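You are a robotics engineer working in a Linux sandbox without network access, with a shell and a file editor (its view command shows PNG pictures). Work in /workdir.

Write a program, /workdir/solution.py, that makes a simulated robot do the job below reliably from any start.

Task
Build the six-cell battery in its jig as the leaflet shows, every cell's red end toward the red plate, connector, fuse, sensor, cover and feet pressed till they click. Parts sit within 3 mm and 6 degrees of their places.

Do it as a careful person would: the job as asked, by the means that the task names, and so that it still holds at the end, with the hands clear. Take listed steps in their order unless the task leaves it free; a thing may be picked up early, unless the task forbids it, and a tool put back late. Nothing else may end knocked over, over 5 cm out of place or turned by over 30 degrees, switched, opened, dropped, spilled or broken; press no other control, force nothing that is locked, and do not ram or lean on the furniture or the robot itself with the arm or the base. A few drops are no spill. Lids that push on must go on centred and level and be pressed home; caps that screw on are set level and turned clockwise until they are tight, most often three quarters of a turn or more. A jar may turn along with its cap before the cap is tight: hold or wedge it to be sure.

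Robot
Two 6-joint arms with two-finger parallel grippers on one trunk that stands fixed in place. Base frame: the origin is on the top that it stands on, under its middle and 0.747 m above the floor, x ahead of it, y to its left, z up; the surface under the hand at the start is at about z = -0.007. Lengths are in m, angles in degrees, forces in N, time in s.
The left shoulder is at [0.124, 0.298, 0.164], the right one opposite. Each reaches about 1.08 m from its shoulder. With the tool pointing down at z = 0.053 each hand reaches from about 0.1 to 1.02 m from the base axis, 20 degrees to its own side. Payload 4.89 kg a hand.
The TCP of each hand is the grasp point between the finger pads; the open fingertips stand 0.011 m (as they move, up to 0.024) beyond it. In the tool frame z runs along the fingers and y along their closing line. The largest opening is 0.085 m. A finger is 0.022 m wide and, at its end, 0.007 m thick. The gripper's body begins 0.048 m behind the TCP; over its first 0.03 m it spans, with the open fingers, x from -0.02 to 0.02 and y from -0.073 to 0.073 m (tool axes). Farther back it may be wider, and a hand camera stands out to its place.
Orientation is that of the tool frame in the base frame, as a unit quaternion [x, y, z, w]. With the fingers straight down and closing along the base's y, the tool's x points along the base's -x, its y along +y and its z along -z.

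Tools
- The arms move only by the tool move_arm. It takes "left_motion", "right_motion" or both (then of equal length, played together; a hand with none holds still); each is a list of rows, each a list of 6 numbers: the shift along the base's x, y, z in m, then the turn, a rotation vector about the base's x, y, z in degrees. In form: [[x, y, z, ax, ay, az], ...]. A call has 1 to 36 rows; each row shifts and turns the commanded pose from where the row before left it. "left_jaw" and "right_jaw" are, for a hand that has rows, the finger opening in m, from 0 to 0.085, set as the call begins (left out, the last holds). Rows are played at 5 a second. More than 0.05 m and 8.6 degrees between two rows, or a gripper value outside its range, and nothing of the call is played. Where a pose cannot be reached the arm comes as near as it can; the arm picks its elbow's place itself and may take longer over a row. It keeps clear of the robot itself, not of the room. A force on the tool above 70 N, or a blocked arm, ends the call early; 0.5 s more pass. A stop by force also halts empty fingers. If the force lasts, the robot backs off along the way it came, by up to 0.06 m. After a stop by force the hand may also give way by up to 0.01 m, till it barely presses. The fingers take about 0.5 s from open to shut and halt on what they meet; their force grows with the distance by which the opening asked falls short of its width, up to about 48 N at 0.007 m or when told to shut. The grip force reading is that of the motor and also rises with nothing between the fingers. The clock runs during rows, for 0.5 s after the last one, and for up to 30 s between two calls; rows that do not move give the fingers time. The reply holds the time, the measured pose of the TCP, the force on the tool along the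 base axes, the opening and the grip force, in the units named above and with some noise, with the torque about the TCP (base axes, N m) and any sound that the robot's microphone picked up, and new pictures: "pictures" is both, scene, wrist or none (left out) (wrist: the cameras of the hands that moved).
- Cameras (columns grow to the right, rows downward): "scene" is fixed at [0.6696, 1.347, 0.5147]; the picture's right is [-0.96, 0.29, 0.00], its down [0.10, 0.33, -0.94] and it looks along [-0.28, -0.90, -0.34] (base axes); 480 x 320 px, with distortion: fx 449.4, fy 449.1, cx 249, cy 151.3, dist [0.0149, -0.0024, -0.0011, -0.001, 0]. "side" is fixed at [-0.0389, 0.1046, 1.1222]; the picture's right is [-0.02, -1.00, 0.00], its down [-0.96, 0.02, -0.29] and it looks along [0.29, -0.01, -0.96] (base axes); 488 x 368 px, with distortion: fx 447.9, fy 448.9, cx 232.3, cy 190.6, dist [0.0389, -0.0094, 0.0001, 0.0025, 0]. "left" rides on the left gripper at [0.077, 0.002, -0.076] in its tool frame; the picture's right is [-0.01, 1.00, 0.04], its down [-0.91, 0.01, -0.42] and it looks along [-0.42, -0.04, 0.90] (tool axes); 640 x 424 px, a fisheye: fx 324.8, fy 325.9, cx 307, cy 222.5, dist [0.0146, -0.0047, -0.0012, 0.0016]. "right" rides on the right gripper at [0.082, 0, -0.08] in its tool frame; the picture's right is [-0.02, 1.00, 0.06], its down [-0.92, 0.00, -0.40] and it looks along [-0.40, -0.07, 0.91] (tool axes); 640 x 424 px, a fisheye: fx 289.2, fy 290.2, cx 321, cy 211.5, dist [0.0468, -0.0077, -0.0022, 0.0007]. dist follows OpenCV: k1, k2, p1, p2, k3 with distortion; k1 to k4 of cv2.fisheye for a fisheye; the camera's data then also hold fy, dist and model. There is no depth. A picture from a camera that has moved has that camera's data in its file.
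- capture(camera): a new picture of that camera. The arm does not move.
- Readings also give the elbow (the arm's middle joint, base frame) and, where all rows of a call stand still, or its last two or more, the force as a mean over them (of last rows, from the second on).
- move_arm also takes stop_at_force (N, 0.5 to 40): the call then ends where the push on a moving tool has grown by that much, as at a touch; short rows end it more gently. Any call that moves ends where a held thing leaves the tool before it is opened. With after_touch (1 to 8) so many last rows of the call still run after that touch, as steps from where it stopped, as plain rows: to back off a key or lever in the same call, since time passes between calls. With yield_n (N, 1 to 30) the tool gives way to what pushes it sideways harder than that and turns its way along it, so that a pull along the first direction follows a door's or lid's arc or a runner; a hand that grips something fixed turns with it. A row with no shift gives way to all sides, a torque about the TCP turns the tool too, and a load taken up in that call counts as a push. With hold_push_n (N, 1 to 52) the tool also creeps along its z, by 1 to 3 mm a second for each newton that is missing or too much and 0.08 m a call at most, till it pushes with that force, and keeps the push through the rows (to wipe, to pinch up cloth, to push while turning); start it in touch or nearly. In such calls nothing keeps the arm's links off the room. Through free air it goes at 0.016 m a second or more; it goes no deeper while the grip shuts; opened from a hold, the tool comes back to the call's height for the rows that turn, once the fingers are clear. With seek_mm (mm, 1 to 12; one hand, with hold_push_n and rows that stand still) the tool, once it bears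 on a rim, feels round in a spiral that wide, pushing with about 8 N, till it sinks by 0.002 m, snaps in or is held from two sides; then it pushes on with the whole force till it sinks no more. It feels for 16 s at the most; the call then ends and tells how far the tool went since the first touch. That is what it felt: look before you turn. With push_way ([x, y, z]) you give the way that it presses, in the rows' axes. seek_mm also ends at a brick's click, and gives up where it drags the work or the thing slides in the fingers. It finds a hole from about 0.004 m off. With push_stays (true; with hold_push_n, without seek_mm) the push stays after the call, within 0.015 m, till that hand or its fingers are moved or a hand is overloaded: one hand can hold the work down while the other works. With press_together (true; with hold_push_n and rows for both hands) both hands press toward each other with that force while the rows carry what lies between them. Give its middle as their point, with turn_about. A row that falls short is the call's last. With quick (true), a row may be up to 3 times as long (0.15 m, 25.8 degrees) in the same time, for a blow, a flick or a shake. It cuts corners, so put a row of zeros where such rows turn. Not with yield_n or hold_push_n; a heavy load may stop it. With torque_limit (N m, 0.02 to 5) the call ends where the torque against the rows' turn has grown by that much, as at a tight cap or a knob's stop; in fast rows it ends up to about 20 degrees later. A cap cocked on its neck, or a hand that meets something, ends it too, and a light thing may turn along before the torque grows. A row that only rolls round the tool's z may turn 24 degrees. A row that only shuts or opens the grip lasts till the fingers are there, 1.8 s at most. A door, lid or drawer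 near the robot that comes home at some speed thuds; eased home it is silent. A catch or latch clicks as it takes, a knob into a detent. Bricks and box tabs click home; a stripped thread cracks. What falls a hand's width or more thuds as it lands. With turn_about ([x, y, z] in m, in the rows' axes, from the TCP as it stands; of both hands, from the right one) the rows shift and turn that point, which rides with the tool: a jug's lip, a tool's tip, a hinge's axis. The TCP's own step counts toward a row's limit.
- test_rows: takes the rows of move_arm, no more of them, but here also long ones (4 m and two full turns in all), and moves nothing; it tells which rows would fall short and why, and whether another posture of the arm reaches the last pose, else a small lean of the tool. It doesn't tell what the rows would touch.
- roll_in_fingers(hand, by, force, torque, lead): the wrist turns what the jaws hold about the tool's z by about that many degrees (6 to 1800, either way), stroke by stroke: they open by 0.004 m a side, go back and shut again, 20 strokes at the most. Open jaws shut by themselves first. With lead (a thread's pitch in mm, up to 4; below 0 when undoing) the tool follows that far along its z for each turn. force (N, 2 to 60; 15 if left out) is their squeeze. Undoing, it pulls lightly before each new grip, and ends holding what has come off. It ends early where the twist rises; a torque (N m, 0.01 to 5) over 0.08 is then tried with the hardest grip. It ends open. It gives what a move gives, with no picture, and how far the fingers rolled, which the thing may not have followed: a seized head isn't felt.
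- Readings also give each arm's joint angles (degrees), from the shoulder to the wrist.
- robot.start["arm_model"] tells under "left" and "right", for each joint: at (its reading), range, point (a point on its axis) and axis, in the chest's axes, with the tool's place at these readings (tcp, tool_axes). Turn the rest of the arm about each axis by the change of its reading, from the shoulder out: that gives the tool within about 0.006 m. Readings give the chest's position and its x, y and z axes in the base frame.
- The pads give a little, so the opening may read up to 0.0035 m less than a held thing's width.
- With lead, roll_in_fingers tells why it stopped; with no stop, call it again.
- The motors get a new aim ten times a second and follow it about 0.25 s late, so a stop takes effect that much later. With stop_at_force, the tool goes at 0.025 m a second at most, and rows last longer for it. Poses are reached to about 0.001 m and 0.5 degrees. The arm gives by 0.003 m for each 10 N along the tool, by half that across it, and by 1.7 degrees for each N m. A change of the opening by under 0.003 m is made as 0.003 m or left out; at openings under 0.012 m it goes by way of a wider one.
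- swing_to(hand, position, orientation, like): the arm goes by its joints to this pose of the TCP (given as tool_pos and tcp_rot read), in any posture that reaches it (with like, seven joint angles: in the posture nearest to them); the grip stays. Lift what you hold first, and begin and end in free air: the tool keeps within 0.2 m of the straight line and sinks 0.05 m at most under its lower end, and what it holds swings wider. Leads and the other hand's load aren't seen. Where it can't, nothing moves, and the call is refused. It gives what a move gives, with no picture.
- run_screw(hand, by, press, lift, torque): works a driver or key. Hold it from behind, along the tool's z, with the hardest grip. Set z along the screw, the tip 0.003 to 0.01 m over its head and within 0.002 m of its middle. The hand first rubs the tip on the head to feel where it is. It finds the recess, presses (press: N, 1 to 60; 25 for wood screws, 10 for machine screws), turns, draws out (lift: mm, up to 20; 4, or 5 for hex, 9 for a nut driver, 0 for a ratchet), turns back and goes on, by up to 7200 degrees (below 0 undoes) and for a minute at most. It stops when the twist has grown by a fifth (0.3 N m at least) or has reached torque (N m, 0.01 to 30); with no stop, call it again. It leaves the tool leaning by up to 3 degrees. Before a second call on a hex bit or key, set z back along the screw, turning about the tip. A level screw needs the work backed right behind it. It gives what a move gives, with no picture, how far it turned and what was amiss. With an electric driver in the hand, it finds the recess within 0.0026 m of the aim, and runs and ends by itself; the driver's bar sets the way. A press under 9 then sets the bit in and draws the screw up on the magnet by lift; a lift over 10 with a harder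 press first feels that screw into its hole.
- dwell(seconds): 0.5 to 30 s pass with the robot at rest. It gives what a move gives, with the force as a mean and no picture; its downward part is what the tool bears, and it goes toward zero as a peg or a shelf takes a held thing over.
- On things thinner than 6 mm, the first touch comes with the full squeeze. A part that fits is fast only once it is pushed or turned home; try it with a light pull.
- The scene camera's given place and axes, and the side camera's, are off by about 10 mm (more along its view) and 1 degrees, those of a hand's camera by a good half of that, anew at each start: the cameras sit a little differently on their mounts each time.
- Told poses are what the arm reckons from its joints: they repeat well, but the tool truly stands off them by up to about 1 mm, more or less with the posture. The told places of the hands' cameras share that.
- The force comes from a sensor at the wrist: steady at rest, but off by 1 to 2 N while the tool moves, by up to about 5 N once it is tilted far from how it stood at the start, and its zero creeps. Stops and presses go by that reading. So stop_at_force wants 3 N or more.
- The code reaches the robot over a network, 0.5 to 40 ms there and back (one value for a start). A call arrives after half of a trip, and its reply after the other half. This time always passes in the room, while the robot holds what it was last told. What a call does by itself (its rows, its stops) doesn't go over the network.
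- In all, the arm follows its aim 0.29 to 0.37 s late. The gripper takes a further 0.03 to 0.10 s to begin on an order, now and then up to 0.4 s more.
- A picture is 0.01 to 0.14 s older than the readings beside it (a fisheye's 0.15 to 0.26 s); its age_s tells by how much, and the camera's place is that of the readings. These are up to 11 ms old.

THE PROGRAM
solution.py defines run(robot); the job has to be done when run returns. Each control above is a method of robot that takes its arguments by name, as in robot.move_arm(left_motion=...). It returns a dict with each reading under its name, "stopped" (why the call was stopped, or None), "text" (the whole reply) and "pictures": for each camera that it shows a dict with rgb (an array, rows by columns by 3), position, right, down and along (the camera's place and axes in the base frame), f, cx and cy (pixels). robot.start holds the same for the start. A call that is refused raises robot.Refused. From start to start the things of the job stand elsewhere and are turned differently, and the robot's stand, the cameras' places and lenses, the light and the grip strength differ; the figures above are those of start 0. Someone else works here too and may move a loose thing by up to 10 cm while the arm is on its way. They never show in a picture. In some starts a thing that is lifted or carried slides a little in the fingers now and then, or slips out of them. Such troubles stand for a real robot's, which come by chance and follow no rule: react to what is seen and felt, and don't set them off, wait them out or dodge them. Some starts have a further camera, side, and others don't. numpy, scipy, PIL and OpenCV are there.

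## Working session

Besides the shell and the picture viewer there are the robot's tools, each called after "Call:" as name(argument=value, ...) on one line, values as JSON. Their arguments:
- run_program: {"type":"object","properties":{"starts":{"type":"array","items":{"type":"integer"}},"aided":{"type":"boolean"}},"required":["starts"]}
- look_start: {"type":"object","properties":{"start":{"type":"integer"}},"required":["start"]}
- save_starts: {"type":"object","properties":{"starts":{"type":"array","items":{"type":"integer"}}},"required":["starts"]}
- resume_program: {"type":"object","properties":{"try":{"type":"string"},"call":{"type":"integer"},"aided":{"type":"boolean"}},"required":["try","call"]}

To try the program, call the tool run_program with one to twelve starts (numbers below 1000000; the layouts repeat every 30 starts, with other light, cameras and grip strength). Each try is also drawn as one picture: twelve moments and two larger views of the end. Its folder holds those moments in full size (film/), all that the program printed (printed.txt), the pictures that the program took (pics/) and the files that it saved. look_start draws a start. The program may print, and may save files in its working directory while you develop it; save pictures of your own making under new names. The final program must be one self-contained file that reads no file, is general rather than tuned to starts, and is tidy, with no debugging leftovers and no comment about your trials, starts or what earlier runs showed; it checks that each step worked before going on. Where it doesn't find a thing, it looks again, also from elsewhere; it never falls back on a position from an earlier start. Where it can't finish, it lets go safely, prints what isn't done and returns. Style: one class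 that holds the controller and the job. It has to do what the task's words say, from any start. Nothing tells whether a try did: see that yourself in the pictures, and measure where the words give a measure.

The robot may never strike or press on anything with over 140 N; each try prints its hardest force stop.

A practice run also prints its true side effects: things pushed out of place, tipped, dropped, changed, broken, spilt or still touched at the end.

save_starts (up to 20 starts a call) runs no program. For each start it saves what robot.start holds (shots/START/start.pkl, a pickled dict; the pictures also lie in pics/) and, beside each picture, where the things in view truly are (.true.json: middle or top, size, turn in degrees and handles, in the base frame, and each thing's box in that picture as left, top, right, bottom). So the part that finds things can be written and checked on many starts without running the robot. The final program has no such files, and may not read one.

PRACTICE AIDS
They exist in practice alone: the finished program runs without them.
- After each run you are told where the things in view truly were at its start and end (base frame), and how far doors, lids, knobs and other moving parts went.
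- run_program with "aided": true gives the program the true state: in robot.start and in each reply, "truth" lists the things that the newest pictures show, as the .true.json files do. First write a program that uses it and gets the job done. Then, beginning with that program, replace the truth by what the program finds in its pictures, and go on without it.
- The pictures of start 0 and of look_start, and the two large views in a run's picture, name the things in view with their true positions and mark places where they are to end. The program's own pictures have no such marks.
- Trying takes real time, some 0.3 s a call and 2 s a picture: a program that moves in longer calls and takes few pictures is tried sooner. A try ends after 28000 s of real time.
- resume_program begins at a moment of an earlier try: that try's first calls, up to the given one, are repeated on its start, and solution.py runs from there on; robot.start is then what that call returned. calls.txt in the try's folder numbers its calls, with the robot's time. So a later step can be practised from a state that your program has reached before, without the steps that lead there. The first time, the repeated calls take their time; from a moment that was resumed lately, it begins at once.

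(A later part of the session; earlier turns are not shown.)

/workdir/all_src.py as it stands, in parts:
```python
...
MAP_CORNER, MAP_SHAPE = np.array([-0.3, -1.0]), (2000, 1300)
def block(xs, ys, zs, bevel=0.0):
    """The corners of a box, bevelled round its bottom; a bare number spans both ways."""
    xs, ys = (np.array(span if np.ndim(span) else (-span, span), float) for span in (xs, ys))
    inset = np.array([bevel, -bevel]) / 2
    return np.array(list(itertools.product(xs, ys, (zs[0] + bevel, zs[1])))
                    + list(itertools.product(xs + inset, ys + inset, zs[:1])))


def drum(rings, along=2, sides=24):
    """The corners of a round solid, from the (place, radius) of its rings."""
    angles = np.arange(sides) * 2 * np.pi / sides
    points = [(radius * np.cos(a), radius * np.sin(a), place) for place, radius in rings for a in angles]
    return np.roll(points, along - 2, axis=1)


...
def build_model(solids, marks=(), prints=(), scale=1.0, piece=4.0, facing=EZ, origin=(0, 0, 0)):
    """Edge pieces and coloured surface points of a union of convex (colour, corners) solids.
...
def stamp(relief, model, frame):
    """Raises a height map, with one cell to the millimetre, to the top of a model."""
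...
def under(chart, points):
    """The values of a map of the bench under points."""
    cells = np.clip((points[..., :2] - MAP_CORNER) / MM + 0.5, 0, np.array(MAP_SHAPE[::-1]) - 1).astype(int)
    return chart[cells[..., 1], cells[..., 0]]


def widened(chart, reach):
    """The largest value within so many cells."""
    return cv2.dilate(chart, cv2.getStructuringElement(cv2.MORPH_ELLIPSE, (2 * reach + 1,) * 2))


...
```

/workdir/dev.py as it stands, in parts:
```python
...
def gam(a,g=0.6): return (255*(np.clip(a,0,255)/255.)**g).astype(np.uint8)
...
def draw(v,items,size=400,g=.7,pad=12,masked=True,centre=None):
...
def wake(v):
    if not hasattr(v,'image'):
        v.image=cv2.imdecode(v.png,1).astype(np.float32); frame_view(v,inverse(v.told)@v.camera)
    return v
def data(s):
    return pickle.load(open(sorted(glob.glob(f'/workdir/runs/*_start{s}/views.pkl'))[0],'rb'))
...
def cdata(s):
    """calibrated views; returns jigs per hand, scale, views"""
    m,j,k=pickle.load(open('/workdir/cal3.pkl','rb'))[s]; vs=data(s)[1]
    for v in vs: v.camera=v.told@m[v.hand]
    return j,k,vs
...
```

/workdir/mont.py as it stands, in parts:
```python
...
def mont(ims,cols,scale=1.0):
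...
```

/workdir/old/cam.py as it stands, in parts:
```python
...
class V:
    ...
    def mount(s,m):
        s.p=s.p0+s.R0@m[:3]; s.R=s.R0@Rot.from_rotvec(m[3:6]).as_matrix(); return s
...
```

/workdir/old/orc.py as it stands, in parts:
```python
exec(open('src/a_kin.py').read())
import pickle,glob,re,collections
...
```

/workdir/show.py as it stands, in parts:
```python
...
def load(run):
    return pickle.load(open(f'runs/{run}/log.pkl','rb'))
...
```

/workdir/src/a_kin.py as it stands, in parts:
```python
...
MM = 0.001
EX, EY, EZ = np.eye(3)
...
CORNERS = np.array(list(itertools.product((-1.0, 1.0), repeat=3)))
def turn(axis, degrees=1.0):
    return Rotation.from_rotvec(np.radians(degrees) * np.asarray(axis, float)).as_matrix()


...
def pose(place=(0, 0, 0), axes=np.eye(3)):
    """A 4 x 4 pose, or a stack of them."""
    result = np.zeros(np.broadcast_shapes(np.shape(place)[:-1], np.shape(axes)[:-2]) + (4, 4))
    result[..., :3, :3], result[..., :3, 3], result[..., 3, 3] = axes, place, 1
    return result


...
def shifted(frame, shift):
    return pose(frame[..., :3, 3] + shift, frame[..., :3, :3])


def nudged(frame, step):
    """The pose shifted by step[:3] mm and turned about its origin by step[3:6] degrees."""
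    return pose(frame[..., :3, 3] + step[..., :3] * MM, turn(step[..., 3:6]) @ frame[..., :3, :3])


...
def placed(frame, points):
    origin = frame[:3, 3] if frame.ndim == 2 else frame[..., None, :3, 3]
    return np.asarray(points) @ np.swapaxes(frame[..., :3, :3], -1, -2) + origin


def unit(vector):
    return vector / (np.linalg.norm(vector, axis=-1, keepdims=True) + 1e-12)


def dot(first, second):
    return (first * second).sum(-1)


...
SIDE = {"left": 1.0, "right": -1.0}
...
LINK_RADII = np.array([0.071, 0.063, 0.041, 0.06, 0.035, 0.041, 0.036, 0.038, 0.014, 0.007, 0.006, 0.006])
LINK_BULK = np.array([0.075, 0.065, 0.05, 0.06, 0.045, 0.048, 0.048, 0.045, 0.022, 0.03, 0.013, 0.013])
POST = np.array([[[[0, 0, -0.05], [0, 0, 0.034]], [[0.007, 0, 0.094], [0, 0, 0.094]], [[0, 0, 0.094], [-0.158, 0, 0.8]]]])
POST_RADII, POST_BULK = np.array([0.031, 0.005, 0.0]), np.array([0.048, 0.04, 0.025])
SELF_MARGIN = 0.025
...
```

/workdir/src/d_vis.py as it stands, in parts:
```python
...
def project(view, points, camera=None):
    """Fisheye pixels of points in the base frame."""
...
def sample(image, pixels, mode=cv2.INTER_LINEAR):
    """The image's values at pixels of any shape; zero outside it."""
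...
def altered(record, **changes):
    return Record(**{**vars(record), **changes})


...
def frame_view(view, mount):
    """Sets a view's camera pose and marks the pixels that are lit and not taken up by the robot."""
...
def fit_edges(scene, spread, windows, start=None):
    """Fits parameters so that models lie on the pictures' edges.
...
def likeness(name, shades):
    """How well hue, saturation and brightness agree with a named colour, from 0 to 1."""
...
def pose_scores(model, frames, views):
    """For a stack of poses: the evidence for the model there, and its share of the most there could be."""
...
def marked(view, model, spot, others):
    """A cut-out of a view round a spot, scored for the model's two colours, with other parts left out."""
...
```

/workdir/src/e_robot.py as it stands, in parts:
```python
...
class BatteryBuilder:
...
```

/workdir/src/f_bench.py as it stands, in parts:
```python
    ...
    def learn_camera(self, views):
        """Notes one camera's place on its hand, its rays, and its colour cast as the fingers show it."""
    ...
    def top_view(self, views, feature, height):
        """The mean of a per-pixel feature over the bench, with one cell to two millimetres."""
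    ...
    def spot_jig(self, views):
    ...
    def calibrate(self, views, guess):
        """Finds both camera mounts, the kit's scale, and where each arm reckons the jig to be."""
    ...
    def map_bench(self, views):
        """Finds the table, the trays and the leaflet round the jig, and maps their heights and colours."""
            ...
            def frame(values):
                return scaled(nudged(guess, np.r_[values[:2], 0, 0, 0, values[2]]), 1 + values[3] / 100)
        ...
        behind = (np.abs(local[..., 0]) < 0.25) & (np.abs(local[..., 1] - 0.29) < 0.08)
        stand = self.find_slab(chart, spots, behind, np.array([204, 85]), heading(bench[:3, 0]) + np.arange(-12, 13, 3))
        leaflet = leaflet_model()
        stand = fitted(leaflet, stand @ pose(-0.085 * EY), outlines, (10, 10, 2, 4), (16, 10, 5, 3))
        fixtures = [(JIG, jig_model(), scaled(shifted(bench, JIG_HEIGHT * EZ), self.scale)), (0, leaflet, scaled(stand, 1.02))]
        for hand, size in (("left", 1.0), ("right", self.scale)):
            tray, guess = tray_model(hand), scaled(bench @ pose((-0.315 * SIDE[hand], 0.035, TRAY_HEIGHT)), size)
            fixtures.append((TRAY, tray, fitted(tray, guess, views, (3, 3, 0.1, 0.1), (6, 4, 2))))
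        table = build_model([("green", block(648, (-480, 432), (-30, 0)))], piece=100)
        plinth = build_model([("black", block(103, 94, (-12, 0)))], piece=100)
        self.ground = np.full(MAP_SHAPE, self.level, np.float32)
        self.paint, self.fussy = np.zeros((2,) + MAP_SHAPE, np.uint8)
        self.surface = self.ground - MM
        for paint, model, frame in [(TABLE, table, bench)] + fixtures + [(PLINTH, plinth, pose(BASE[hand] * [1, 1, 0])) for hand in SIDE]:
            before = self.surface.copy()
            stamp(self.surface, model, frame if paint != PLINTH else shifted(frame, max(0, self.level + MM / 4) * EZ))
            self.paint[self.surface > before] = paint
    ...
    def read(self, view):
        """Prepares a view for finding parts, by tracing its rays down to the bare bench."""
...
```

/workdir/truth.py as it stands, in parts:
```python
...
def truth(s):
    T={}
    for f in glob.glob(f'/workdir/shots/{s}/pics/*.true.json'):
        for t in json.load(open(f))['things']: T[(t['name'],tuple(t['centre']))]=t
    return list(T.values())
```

```bash
cd /workdir && cat dev.py t_bench.py t1.py truth.py show.py mont.py; ls runs old v | head -100
```

```text
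import glob,pickle,sys,time,os
open('/workdir/all_src.py','w').write(''.join(open(f).read() for f in sorted(glob.glob('/workdir/src/*.py'))))
from all_src import *
from mont import mont
from truth import truth
np.set_printoptions(precision=2,suppress=True,linewidth=170)
def gam(a,g=0.6): return (255*(np.clip(a,0,255)/255.)**g).astype(np.uint8)
def oldviews(run):
    CAL=np.load('cal0.npy'); out=[]
    for tag,h,r in pickle.load(open(f'runs/{run}/log.pkl','rb')):
        p=r['pictures'][h]; told=pose(p['position'],Rotation.from_matrix(np.stack([p['right'],p['down'],p['along']],1)).as_matrix())
        v=Record(hand=h,tag=tag,told=told,camera=told@nudged(pose(),CAL[0 if h=='right' else 1][11:]),image=p['rgb'].astype(np.float32),focal=np.array([p['f'],p['fy']]),centre=np.array([p['cx'],p['cy']]),distortion=p['dist'])
        v.lit=np.ones((424,640),np.float32); v.clear=v.lit.copy()
        if h+'_tool_pos' in r:
            v.tool=pose(r[h+'_tool_pos'],Rotation.from_quat(r[h+'_tcp_rot']).as_matrix()); v.opening=r[h+'_opening']
            for _,c in gripper_solids(v.opening): blank_out(v,placed(v.tool,c*MM))
        out.append(v)
    return out
def draw(v,items,size=400,g=.7,pad=12,masked=True,centre=None):
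    P=np.vstack([project(v,placed(f,m.corners)) for m,f in (items if centre is None else [centre])]); lo,hi=P.min(0)-pad,P.max(0)+pad
    k=size/(hi-lo).max(); wh=np.maximum(((hi-lo)*k).astype(int),8)
    a=cv2.warpAffine(gam(v.image[:,:,::-1],g),np.array([[k,0,-lo[0]*k],[0,k,-lo[1]*k]]),(int(wh[0]),int(wh[1])),flags=cv2.INTER_CUBIC)
    for m,f in items:
        mid,sp=edges_in_sight(v,v.camera,m,f)
        for p,q in zip((project(v,placed(f,mid-sp*.22))-lo)*k*16,(project(v,placed(f,mid+sp*.22))-lo)*k*16):
            cv2.line(a,tuple(map(int,p)),tuple(map(int,q)),(255,0,255),1,cv2.LINE_AA,4)
    return a
def grid(v,F,z,cx,cy,w,h,res,S=.9411,g=.6,plane='xy'):
    ax,ay={'xy':(0,1),'xz':(0,2),'yz':(1,2)}[plane]; az=3-ax-ay
    X,Y=np.meshgrid(cx+(np.arange(int(w/res))-(int(w/res)-1)/2)*res,cy-(np.arange(int(h/res))-(int(h/res)-1)/2)*res)
    P=np.zeros(X.shape+(3,)); P[...,ax]=X; P[...,ay]=Y; P[...,az]=z
    a=gam(sample(v.image,project(v,placed(F,P*S*MM)),cv2.INTER_CUBIC)[:,:,::-1],g).copy(); st=5 if res<.2 else 10
    for t in range(int(np.ceil((cx-w/2)/st))*st,int(cx+w/2),st):
        u=int(round((t-cx)/res+(a.shape[1]-1)/2)); cv2.line(a,(u,0),(u,8),(0,255,255))
        if t%(2*st)==0: cv2.putText(a,str(t),(u-10,20),0,.35,(0,255,255))
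    for t in range(int(np.ceil((cy-h/2)/st))*st,int(cy+h/2),st):
        u=int(round(-(t-cy)/res+(a.shape[0]-1)/2)); cv2.line(a,(0,u),(8,u),(0,255,255)); cv2.putText(a,str(t),(10,u+4),0,.35,(0,255,255))
    return a
def fitdims(groups,make,d0,frames,wins=(4,3,2,2),sp=1.0,pspread=(5,5,5,5,5,5)):
    """groups: list of view lists, each with its own pose; make(dims)->model. Dim slopes from rebuilt models."""
    d=np.array(d0,float); frames=list(frames)
    for w in wins:
        m=make(d); ms=[make(d+e*1e-4) for e in np.eye(len(d))]; A=[];R=[];W=[]
        for gi,(vs,F) in enumerate(zip(groups,frames)):
            for v in vs:
                mid,spn=edges_in_sight(v,v.camera,m,F); pl,st,off=measure_edges(v,v.camera,placed(F,mid),spn@F[:3,:3].T,w)
                f=lambda F,mid: dot(unit(placed(inverse(v.camera)@F,mid)),pl)*v.focal[0]
                r=f(F,mid); J=np.zeros((len(r),len(d)+6*len(frames)))
                for k,m2 in enumerate(ms):
                    D=np.linalg.norm(mid[:,None]-m2.middles,axis=2); J[:,k]=np.where(D.min(1)<1e-6,(f(F,m2.middles[D.argmin(1)])-r)/1e-4,0)
                for k in range(6): J[:,len(d)+6*gi+k]=(f(nudged(F,np.eye(6)[k]*.01),mid)-r)/.01
                A.append(J);R.append(r);W.append(st)
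        A=np.vstack(A);R=np.concatenate(R);W=np.concatenate(W); x=np.zeros(A.shape[1]); pr=np.r_[np.ones(len(d))/np.array(sp)**2,np.tile(1/np.array(pspread,float)**2,len(frames))]
        for s in (1,.5,.25,.2):
            ww=W/(1+((R+A@x)/(s*w))**2); x=-np.linalg.solve(A.T@(A*ww[:,None])+np.diag(pr),A.T@(ww*R))
        d+=x[:len(d)]; frames=[nudged(F,x[len(d)+6*i:][:6]) for i,F in enumerate(frames)]
    print('mad',1.48*np.median(np.abs((R+A@x)[W>.5])),'dims',d)
    return d,frames
SCALES=[.9411,1.0353,.964,.9341,1.0653,.9982,.9893,1.0653,1.046,1.0224,.9982,.9862,.9995,.924,1.0782,1.003,1.0617,1.0653,.9706,.9862,.9862,.9507,1.0782,.9965,.9965,1.0484,.9341,1.0417,.9965,1.0288]
def wake(v):
    if not hasattr(v,'image'):
        v.image=cv2.imdecode(v.png,1).astype(np.float32); frame_view(v,inverse(v.told)@v.camera)
    return v
def data(s):
    return pickle.load(open(sorted(glob.glob(f'/workdir/runs/*_start{s}/views.pkl'))[0],'rb'))
DS=(30,31,32,33,34,35,36,37,38,40,41)
def cdata(s):
    """calibrated views; returns jigs per hand, scale, views"""
    m,j,k=pickle.load(open('/workdir/cal3.pkl','rb'))[s]; vs=data(s)[1]
    for v in vs: v.camera=v.told@m[v.hand]
    return j,k,vs
def crop(v,p,r,size=200,g=.8):
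    """pinhole view of a ball of radius r round p, upright"""
    z=unit(p-v.camera[:3,3]); x=unit(np.cross(z,EZ)); y=np.cross(z,x); a=np.linspace(-r,r,size)
    return gam(sample(wake(v).image,project(v,p+a[None,:,None]*x+a[:,None,None]*y),cv2.INTER_CUBIC)[:,:,::-1],g).copy()
def closeups(s,name):
    j,k,vs=cdata(s); G={}
    for v in vs:
        if v.tag[0]==name or (len(v.tag)==2 and name in v.tag[0]): G.setdefault(v.tag,[]).append(v)
    return [(min([t for t in w[0].truth if t['name']==tag[0]] or [dict(centre=tag[1],tilt=-1,yaw=0,name=tag[0])],key=lambda t:np.linalg.norm(np.subtract(t['centre'],tag[1]))),w) for tag,w in G.items()]
def groups(name,axes,ok=lambda t:True,starts=DS):
    G=[];F=[]
    for s in starts:
        for t,w in closeups(s,name):
            if len(w)==2 and ok(t): G.append([wake(v) for v in w]); F.append(scaled(pose(t['centre'],turn(EZ,t['yaw'])@axes),SCALES[s%30]))
    return G,F
def prefit(G,F,m,wins=(6,4,3,2),rot=1.,alts=(np.eye(3),)):
    out=[];S=[]
    for w,f in zip(G,F):
        r=[(fit_edges(lambda p:[(v,v.camera,m,nudged(f@pose(axes=a),p),()) for v in w],[2,2,2,rot,rot,2],wins),a) for a in alts]
        (p,s),a=max(r,key=lambda x:x[0][1].mean()); out.append(nudged(f@pose(axes=a),p)); S.append(s.mean())
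    return out,np.array(S)
def mosaic(vs,J,xs,ys,z,power=30):
    X,Y=np.meshgrid(xs,ys); acc=0;W=1e-30
    for v in vs:
        P=placed(J[v.hand],np.stack([X,Y,0*X+z],-1)); uv=project(wake(v),P); d=P-v.camera[:3,3]
        w=np.abs(unit(d)[...,2])**power*sample(v.clear,uv)/dot(d,d)**2; acc=acc+w[...,None]*sample(v.image,uv); W=W+w
    return acc/W[...,None]
from dev import *
def setup(s):
    vs=data(s)[1]; w=[wake(v) for v in vs if v.tag in('survey','jig')]; sv=[v for v in w if v.tag=='survey']
    B=BatteryBuilder(None); t=[time.time()]
    for h in SIDE: B.learn_camera([v for v in sv if v.hand==h])
    g=B.spot_jig(sv); t.append(time.time()); ok=B.calibrate(w,g); t.append(time.time()); B.map_bench(w); t.append(time.time())
    for v in w: B.read(v)
    t.append(time.time())
    for v in vs: v.camera=v.told@B.mount[v.hand]
    print(s,ok,'%.4f'%(B.scale/SCALES[s%30]),'level %.1f'%(B.level*1000),np.diff(t))
    return B,w,vs
if __name__=='__main__':
    ims=[]
    for s in map(int,sys.argv[1:]):
        B,w,vs=setup(s); c,_=B.top_view(w,lambda v:v.odd,B.level+.01); sure,_=B.top_view(w,lambda v:v.sure*v.bench,B.level+.01)
        ims.append((np.dstack([c*255+(1-sure)*90,c*255,c*255]).clip(0,255).astype(np.uint8)).transpose(1,0,2)[560:100:-1,900:100:-1])
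    cv2.imwrite('v/a.png',mont(ims,2))
from dev import *
for s in range(30):
    T=truth(s); lv=np.min([t['foot_top_z'][0] for t in T if t['tilt']==0 and 'cell' not in t['name']] or [9])
    for t in T:
        x,y,z=t['centre']
        if x<.178 and .31<abs(y)<.53: print(s,lv,t['name'],t['centre'],t['tilt'],t['foot_top_z'])
ims=[]
for s,n,i in ((34,'cell',(.152,-.367)),(37,'cover',(.266,.325)),(40,'cell',(.177,-.425)),(31,'plus',(.14,.304)),(33,'fuse',(.079,0))):
    t,w=min(closeups(s,n),key=lambda c:np.hypot(*np.subtract(c[0]['centre'][:2],i)))
    if np.hypot(*np.subtract(t['centre'][:2],i))>.02: w=[min(cdata(s)[2],key=lambda v:np.linalg.norm(v.camera[:3,3]-[*i,0]))]
    ims.append(crop(w[0],np.r_[i,0]-([.08,0,0] if n=='cover' else np.zeros(3)),.08,300,.6))
cv2.imwrite('v/a.png',mont(ims,5))
import json,glob,numpy as np
def truth(s):
    T={}
    for f in glob.glob(f'/workdir/shots/{s}/pics/*.true.json'):
        for t in json.load(open(f))['things']: T[(t['name'],tuple(t['centre']))]=t
    return list(T.values())
import sys,pickle,cv2,numpy as np
from mont import mont
def load(run):
    return pickle.load(open(f'runs/{run}/log.pkl','rb'))
def im(e,flip=True):
    a=e[2]['pictures'][e[1]]['rgb'][:,:,::-1]
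    return np.ascontiguousarray(a[::-1,::-1] if flip else a)
def gam(a,g=0.6): return (255*(a/255.)**g).astype(np.uint8)
import cv2,numpy as np,sys
def mont(ims,cols,scale=1.0):
    ims=[cv2.resize(i,None,fx=scale,fy=scale,interpolation=cv2.INTER_CUBIC if scale>1 else cv2.INTER_AREA) for i in ims]
    h=max(i.shape[0] for i in ims);w=max(i.shape[1] for i in ims)
    rows=(len(ims)+cols-1)//cols
    o=np.zeros((rows*h,cols*w,3),np.uint8)
    for k,i in enumerate(ims):
        o[k//cols*h:k//cols*h+i.shape[0],k%cols*w:k%cols*w+i.shape[1]]=i
    return o
old:
ba1.py
ba2.py
ba3.py
ba4.py
ba5.py
base0.py
cal.py
cal2.py
cal3.py
cam.py
fit0.py
g3.py
g4.py
g5.py
g6.py
g7.py
g8.py
g9.py
geo1.py
geo2.py
orc.py
orc2.py
s1.py

runs:
003_start0
004_start0
005_start0
006_start0
007_start1
007_start14
007_start7
008_start2
008_start3
008_start4
009_start30
009_start31
010_start32
010_start33
010_start34
010_start35
010_start36
010_start37
010_start38
010_start40
010_start41

v:
a.png
b.png
side0.png
side1.png
side2.png
```

```bash
cd /workdir && rm pads.pkl; python -c "
from dev import *
for t in truth(0): print(t)
s=30
j,k,vs=cdata(s)
print([(v.hand,v.tag if isinstance(v.tag,str) else v.tag[0]) for v in vs])
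ims=[gam(wake(v).image[::-1,::-1,::-1],.8) for v in vs if v.tag=='survey']
cv2.imwrite('v/a.png',mont(ims,4,.62))
"
```

```text
{'name': 'battery shell', 'centre': [0.549, 0.39, 0.006], 'size': [0.212, 0.055, 0.018], 'yaw': 153.0, 'tilt': 2, 'foot_top_z': [-0.007, 0.019], 'box': [210, 148, 316, 311]}
{'name': 'minus plate', 'centre': [0.433, 0.182, 0.001], 'size': [0.005, 0.038, 0.016], 'yaw': -5.0, 'tilt': 0, 'foot_top_z': [-0.007, 0.009], 'box': [76, 149, 106, 159]}
{'name': 'link plate', 'centre': [0.336, 0.498, 0.007], 'size': [0.005, 0.038, 0.016], 'yaw': -177.0, 'tilt': 0, 'foot_top_z': [-0.001, 0.015], 'box': [330, 39, 371, 49]}
{'name': 'link plate', 'centre': [0.22, 0.351, 0.001], 'size': [0.005, 0.038, 0.016], 'yaw': -22.0, 'tilt': 0, 'foot_top_z': [-0.007, 0.009], 'box': [179, -62, 224, -36]}
{'name': 'plus plate', 'centre': [0.408, 0.55, 0.007], 'size': [0.005, 0.038, 0.016], 'yaw': -7.0, 'tilt': 0, 'foot_top_z': [-0.001, 0.015], 'box': [381, 111, 422, 124]}
{'name': 'battery cell', 'centre': [0.186, 0.031, 0.001], 'size': [0.061, 0.017, 0.017], 'yaw': 56.0, 'tilt': 0, 'foot_top_z': [-0.007, 0.01], 'box': [-23, -27, 32, 32]}
{'name': 'battery cell', 'centre': [0.106, -0.259, 0.001], 'size': [0.061, 0.017, 0.017], 'yaw': 149.0, 'tilt': 0, 'foot_top_z': [-0.007, 0.01]}
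{'name': 'battery cell', 'centre': [0.503, -0.368, 0.001], 'size': [0.061, 0.017, 0.017], 'yaw': 53.0, 'tilt': 0, 'foot_top_z': [-0.007, 0.01], 'box': [-66, 201, -51, 223]}
{'name': 'battery cell', 'centre': [0.328, -0.097, 0.007], 'size': [0.061, 0.017, 0.017], 'yaw': 44.0, 'tilt': 0, 'foot_top_z': [-0.002, 0.016], 'box': [-49, 88, -14, 135]}
{'name': 'battery cell', 'centre': [0.259, -0.329, 0.007], 'size': [0.061, 0.017, 0.017], 'yaw': 75.0, 'tilt': 0, 'foot_top_z': [-0.002, 0.016]}
{'name': 'battery cell', 'centre': [0.47, -0.072, 0.006], 'size': [0.061, 0.017, 0.017], 'yaw': 82.0, 'tilt': 9, 'foot_top_z': [-0.007, 0.019], 'box': [-22, 185, 7, 200]}
{'name': 'protection board', 'centre': [0.12, -0.106, 0.001], 'size': [0.075, 0.007, 0.017], 'yaw': 149.0, 'tilt': 0, 'foot_top_z': [-0.007, 0.01]}
{'name': 'battery connector', 'centre': [0.187, 0.151, -0.004], 'size': [0.026, 0.007, 0.02], 'yaw': -98.0, 'tilt': 90, 'foot_top_z': [-0.007, 0.0], 'box': [45, -42, 78, -11]}
{'name': 'thermal fuse', 'centre': [0.495, 0.06, -0.004], 'size': [0.015, 0.007, 0.017], 'yaw': -139.0, 'tilt': 90, 'foot_top_z': [-0.007, 0.0], 'box': [39, 194, 51, 209]}
{'name': 'heat sensor', 'centre': [0.168, -0.042, -0.004], 'size': [0.011, 0.007, 0.017], 'yaw': 91.0, 'tilt': 90, 'foot_top_z': [-0.007, 0.0], 'box': [-29, -3, -10, 21]}
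{'name': 'battery cover', 'centre': [0.386, 0.404, 0.005], 'size': [0.212, 0.055, 0.012], 'yaw': 75.0, 'tilt': 0, 'foot_top_z': [-0.001, 0.01], 'box': [152, 47, 369, 152]}
[('right', 'survey'), ('right', 'survey'), ('right', 'survey'), ('right', 'survey'), ('right', 'survey'), ('right', 'survey'), ('right', 'survey'), ('left', 'survey'), ('left', 'survey'), ('left', 'survey'), ('left', 'survey'), ('left', 'survey'), ('left', 'survey'), ('left', 'survey'), ('left', 'jig'), ('left', 'jig'), ('left', 'jig'), ('left', 'jig'), ('left', 'jig'), ('left', 'leaflet'), ('left', 'thermal fuse'), ('left', 'thermal fuse'), ('left', 'minus plate'), ('left', 'minus plate'), ('left', 'battery cover'), ('left', 'battery cover'), ('left', 'tray'), ('left', 'tray'), ('left', 'link plate'), ('left', 'link plate'), ('left', 'plus plate'), ('left', 'plus plate'), ('left', 'tray'), ('left', 'tray'), ('left', 'battery shell'), ('left', 'battery shell'), ('left', 'link plate'), ('left', 'link plate'), ('left', 'battery connector'), ('left', 'battery connector'), ('left', 'battery cell'), ('left', 'battery cell'), ('right', 'jig'), ('right', 'jig'), ('right', 'jig'), ('right', 'jig'), ('right', 'jig'), ('right', 'leaflet'), ('right', 'battery cell'), ('right', 'battery cell'), ('right', 'tray'), ('right', 'tray'), ('right', 'tray'), ('right', 'tray'), ('right', 'battery cell'), ('right', 'battery cell'), ('right', 'battery cell'), ('right', 'battery cell'), ('right', 'protection board'), ('right', 'protection board'), ('right', 'heat sensor'), ('right', 'heat sensor'), ('right', 'battery cell'), ('right', 'battery cell'), ('right', 'battery cell'), ('right', 'battery cell')]
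```

View /workdir/v/a.png

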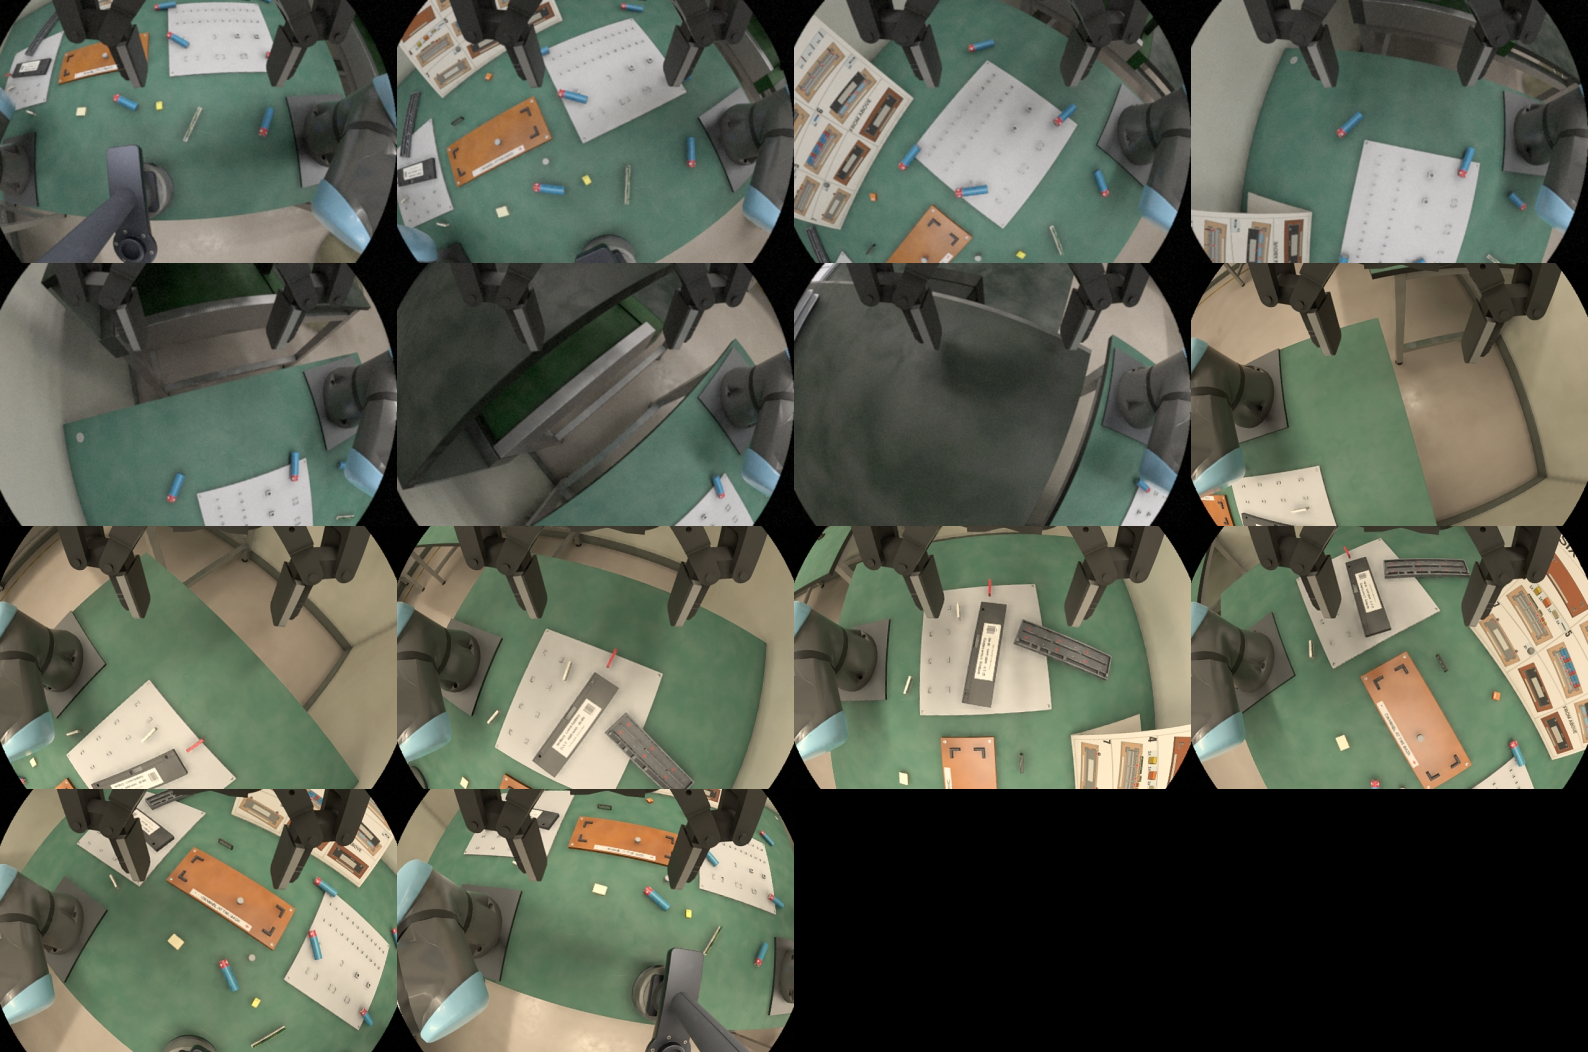

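```bash
cd /workdir && cat > t1.py <<'E'
from dev import *
ims=[]
m=build_model([("grey",block((-50,50),21,(62,126))),("grey",drum([(0,45),(5,45)]))])
for s in (30,31,33,35):
    j,k,vs=cdata(s)
    c=[v for v in vs if unit(np.array([0,0,.08])-v.camera[:3,3])@v.camera[:3,2]>.62 and 40<project(v,np.array([0.02,0,.08]))[1]<384]
    c.sort(key=lambda v:np.linalg.norm(v.camera[:3,3]-[0,0,.08]))
    for v in c[:3]: ims.append(draw(altered(wake(v),clear=v.lit),[(m,pose())],330,.6,30)); print(s,v.tag,v.camera[:3,3])
cv2.imwrite('v/a.png',mont(ims,4))
E
python t1.py
```

```text
30 ('heat sensor', (0.168, -0.042, -0.004)) [ 0.19 -0.1   0.16]
30 ('protection board', (0.12, -0.106, 0.001)) [ 0.17 -0.16  0.16]
30 survey [ 0.03 -0.11  0.36]
31 ('link plate', (0.033, 0.139, 0.008)) [0.03 0.21 0.16]
31 survey [ 0.04 -0.12  0.35]
31 survey [0.04 0.13 0.34]
33 ('thermal fuse', (0.079, -0.009, 0.0)) [ 0.08 -0.07  0.16]
33 survey [ 0.03 -0.11  0.35]
33 survey [0.03 0.11 0.36]
35 ('battery cell', (0.151, -0.038, 0.005)) [ 0.19 -0.07  0.16]
35 ('battery cell', (0.109, -0.101, 0.005)) [ 0.15 -0.16  0.16]
35 survey [ 0.03 -0.12  0.35]
```

View /workdir/v/a.png

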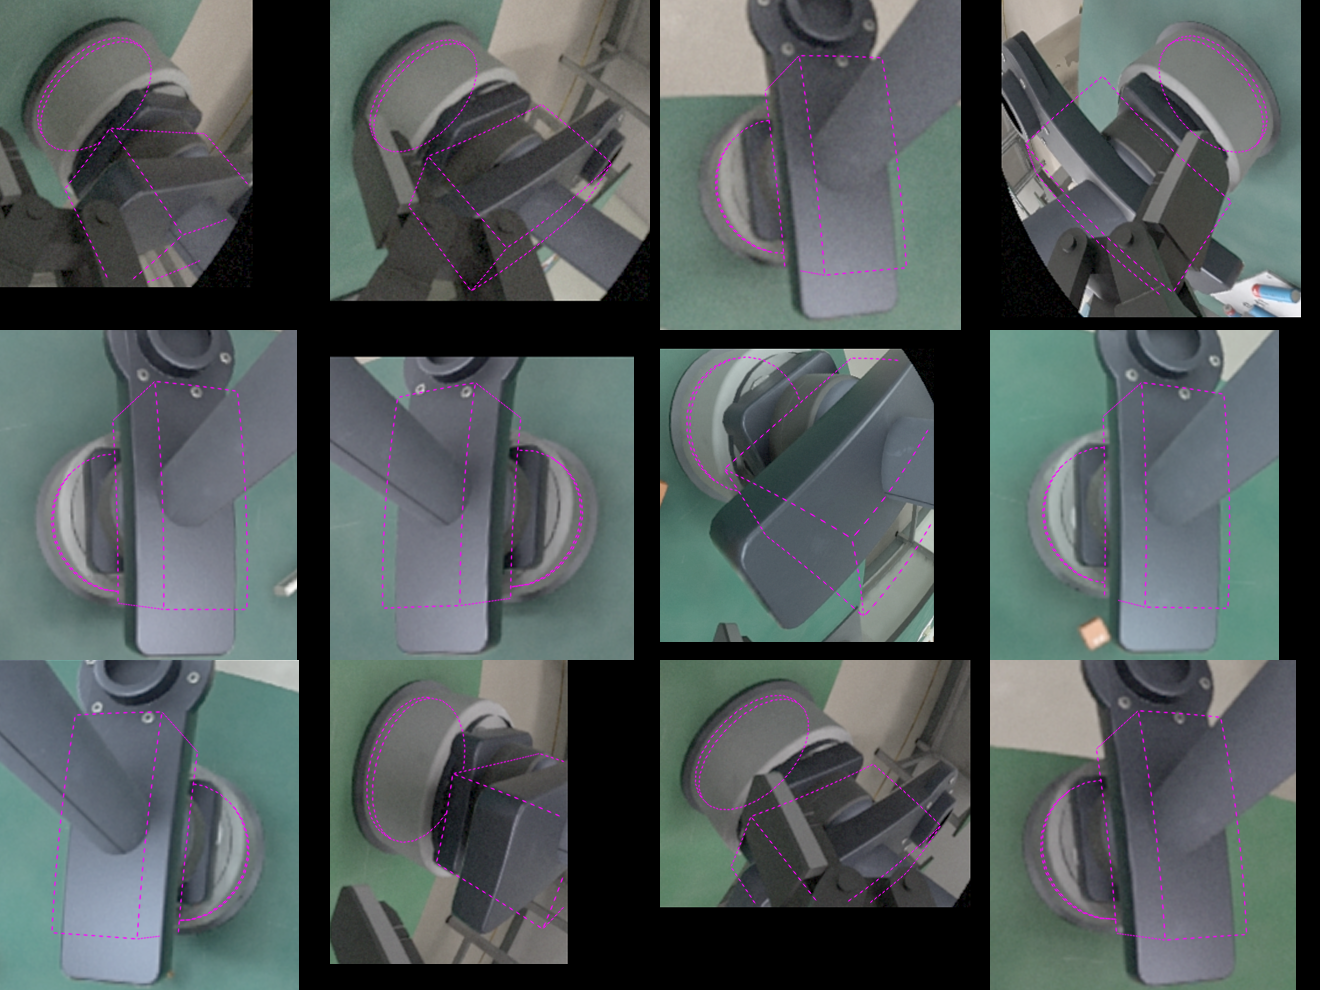

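```bash
cd /workdir && sed -i 's/m=build_model.*/m=build_model([("grey",block((-105,75),22.5,(82,104))),("grey",drum([(0,54),(4,54),(40,49)]))])/; s/for s in (30,31,33,35)/for s in (33,35)/; s/mont(ims,4)/mont(ims,6)/; s/330,.6,30/260,.6,10/' t1.py && python t1.py >/dev/null
```

```text
(no output)
```

View /workdir/v/a.png

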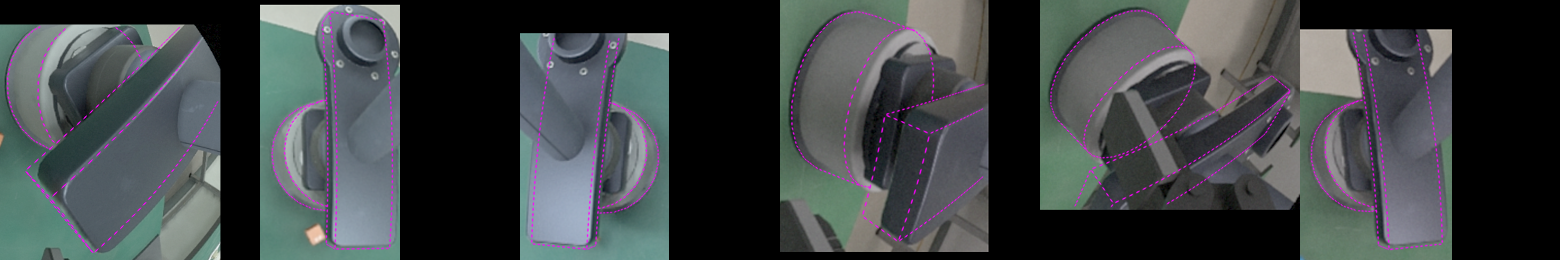

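```bash
cd /workdir && python - <<'E'
import re
p='src/a_kin.py'; s=open(p).read()
s=s.replace("[[0.007, 0, 0.094], [0, 0, 0.094]]","[[0.052, 0, 0.098], [-0.09, 0, 0.098]]").replace("np.array([0.048, 0.04, 0.025])","np.array([0.057, 0.031, 0.025])").replace("LINK_BULK = np.array([0.075,","LINK_BULK = np.array([0.079,")
open(p,'w').write(s)
p='src/f_bench.py'; s=open(p).read()
s=s.replace("(-480, 432)","(-400, 430)")
open(p,'w').write(s)
E
cat > src/g_find.py <<'E'

    # ------------------------------------------------------------ finding parts

    def settled(self, model, frames):
        """The poses, raised or lowered till the model touches the bare bench."""
        points = placed(frames, np.vstack([model.corners, model.points]))
        return shifted(frames, (under(self.ground, points) - points[..., 2]).max(-1)[..., None] * EZ)

    def cut_outs(self, kind, spot, views, skip=None):
        """The best three views of a spot, marked for a kind of part."""
        def worth(view):
            ray = spot - view.camera[:3, 3]
            rim = spot + CORNERS * kind.model.half.max() * [0.6, 0.6, 0]
            return sample(view.clear, project(view, np.vstack([rim, [spot] * 4]))).mean() ** 2 * -ray[2] / dot(ray, ray) ** 1.5

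        others = [(part.kind.model, part.frame) for part in self.parts
                  if part is not skip and np.linalg.norm(part.frame[:3, 3] - spot) < 0.3]
        return [marked(view, kind.model, spot, others) for view in sorted(views, key=worth)[-3:] if worth(view) > 0]

    def search(self, kind, spot, views):
        """The likeliest resting pose of a part near a spot, with its evidence and share."""
        model, size = kind.model, kind.model.half.max()

        def frames(values, rest):
            axes = turn(values[:, 2:3] * EZ) @ turn(values[:, 3:] @ [EX, EY]) @ rest
            return self.settled(model, pose(spot + values[:, :2] @ [EX, EY], axes))

        found = []
        for rest in kind.rests:
            values = self.chance.normal(0, 1, (200, 5)) * [0.002 + size / 6, 0.002 + size / 6, 400, 0, 0]
            for step in 0.75 ** np.arange(8):
                merit = pose_scores(model, frames(values, rest), views)[0]
                merit -= np.abs(merit).max() * 0.004 * np.linalg.norm(values[:, 3:], axis=1)
                best = values[np.argsort(-merit)[:int(4 + 12 * step)]]
                noise = step * np.array([0.002 + size / 12, 0.002 + size / 12, 5 + 0.15 / size, 5, 5])
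                values = np.vstack([best, self.chance.choice(best, 80) + self.chance.normal(0, noise, (80, 5))])
            found.append(frames(values[:1], rest)[0])
        found += [frame @ pose(axes=flip) for frame in found for flip in kind.flips[1:]]
        found = np.array([self.refine(model, frame, views)[0] for frame in found])
        evidence, share = pose_scores(model, found, views)
        return Record(kind=kind, frame=found[evidence.argmax()], evidence=evidence.max(), share=share[evidence.argmax()], seat=None)

    @staticmethod
    def refine(model, frame, views, spread=(3, 3, 0.7, 2, 2, 5), windows=(3, 2), blockers=()):
        """The pose with the model's edges drawn onto those of the views, and how well they agree."""
        step, support = fit_edges(lambda values: [(view, view.camera, model, nudged(frame, values), blockers) for view in views],
                                  spread, windows)
        return nudged(frame, step), support.mean()

    def sightings(self, kind, views, count, skip=None):
        """Searches the spots where the views show a kind's colour; the likeliest come first."""
        chart, spots = self.top_view(views, lambda view: likeness(kind.colour, view.shades) * view.odd, self.level + 0.01)
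        taken = np.full(MAP_SHAPE, -1, np.float32)
        for part in self.parts:
            if part is not skip:
                stamp(taken, part.kind.model, part.frame)
        chart[widened(taken[::2, ::2], 3) > -1] = 0
        size = kind.model.half.max()
        chart = cv2.GaussianBlur(chart, (0, 0), size / (5 * MM))
        peaks = np.flatnonzero((chart == widened(chart, 4)) & (chart > 0.12 * chart.max() + 0.005))
        peaks = peaks[np.argsort(-chart.flat[peaks])[:count]]
        found = [self.search(kind, spot, self.cut_outs(kind, spot, views, skip)) for spot in spots.reshape(-1, 3)[peaks]]
        return sorted(found, key=lambda part: -part.share)
E
cat > t_find.py <<'E'
from dev import *
NAMES={'battery shell':'shell','battery cover':'cover','battery cell':'cell','protection board':'board','battery connector':'connector','thermal fuse':'fuse','heat sensor':'sensor'}
def short(n): return NAMES.get(n,'foot' if 'foot' in n else n)
ORDER=("cover","shell","cell","plus plate","connector","sensor","fuse","board","minus plate","link plate","foot")
def setup(s):
    vs=data(s)[1]; w=[wake(v) for v in vs if v.tag in('survey','jig')]; sv=[v for v in w if v.tag=='survey']
    B=BatteryBuilder(None)
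    for h in SIDE: B.learn_camera([v for v in sv if v.hand==h])
    f=f'/tmp/cal{s}.pkl'
    if not os.path.exists(f): B.calibrate(w,B.spot_jig(sv)); pickle.dump((B.mount,B.jig,B.scale,B.level),open(f,'wb'))
    B.mount,B.jig,B.scale,B.level=pickle.load(open(f,'rb'))
    for v in vs: v.camera=v.told@B.mount[v.hand]
    for v in w: frame_view(v,B.mount[v.hand])
    B.map_bench(w)
    for v in w: B.read(v)
    T={}
    for v in vs:
        for t in v.truth or []: T[(t['name'],)+tuple(np.round(np.array(t['centre'][:2])/.01))]=t
    return B,w,vs,list(T.values())
def match(p,T):
    c=[t for t in T if short(t['name'])==p.kind.name]
    return min([np.linalg.norm(p.frame[:3,3]-t['centre'])*1000 for t in c] or [-1])
if __name__=='__main__':
  for s in (map(int,sys.argv[1:])):
    B,w,vs,T=setup(s); t0=time.time(); out=[]; ims=[]
    for n in ORDER:
        k=B.kinds[n]; N=len(k.seats); f=B.sightings(k,w,N+3); B.parts+=f[:N]
        out.append(n[:5]+' '+','.join('%.2f%s'%(p.share,'' if match(p,T)<4 else '!%d'%match(p,T)) for p in f[:N]).replace('0.','.')+('/%.2f'%f[N].share if len(f)>N else '').replace('0.','.'))
        for p in f[:N]: ims.append(draw(B.cut_outs(k,p.frame[:3,3],w,p)[-1],[(k.model,p.frame)],150,.8,6))
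    print(s,'%.0fs'%(time.time()-t0),' | '.join(out),flush=True); cv2.imwrite(f'v/f{s}.png',mont(ims,9))
E
export OMP_NUM_THREADS=1 OPENBLAS_NUM_THREADS=1; (python t_find.py 30 31 32 & python t_find.py 33 34 35; wait)
```

```text
33 14s cover .71!149/.71 | shell .33!144/.27 | cell .78,.73,.72,.69,.69,.67 | plus  .46/.11 | conne .65/.62 | senso .52 | fuse .64/-.03 | board .38!191/.34 | minus .49/.43 | link  .46!539,.42!555/.39 | foot .51,.50/.49
30 14s cover .82/.78 | shell .64/.10 | cell .64,.62,.61,.61,.52,.51 | plus  .50/-.07 | conne .55!318/.52 | senso .54/-.05 | fuse .67/-.03 | board .30/.19 | minus .41/.32 | link  .46,.35!362/.30 | foot .44,.42/.41
34 14s cover .82/-.21 | shell .50!5/-.10 | cell .70,.70,.66,.65,.60,.60 | plus  .53/-.16 | conne .53/.30 | senso .61/.14 | fuse .63/-.02 | board .18/.06 | minus .46/.39 | link  .53,.48/.37 | foot .48,.23/.21
31 14s cover .62!122/.60 | shell .29!120/.22 | cell .82,.69,.69,.62,.61,.52 | plus  .49/.26 | conne .68/.51 | senso .51/-.07 | fuse .67/-.01 | board .31!875/.11 | minus .43/.32 | link  .42!221,.41/.23 | foot .44,.43/.27
32 13s cover .80/.79 | shell .58!9/.15 | cell .75,.71,.69,.67,.66,.62 | plus  .41/-.29 | conne .39!896/.33 | senso .58/.29 | fuse .76/-.25 | board .22!739/.15 | minus .38!81/.38 | link  .31!283,.31!438/.14 | foot .45,.43/.40
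35 14s cover .76!177/.63 | shell .43!173/.40 | cell .72,.67,.66,.65,.61,.59 | plus  .54/-.21 | conne .65!515/.61 | senso .61/.08 | fuse .54/-.05 | board .28/.10 | minus .41!737/.40 | link  .50,.31!255/.22 | foot .50,.41/.22
```

```bash
cd /workdir && python -c "
from mont import *
cv2.imwrite('v/a.png',mont([cv2.imread(f'v/f{s}.png') for s in (30,32,33,35)],1))"
```

```text
(no output)
```

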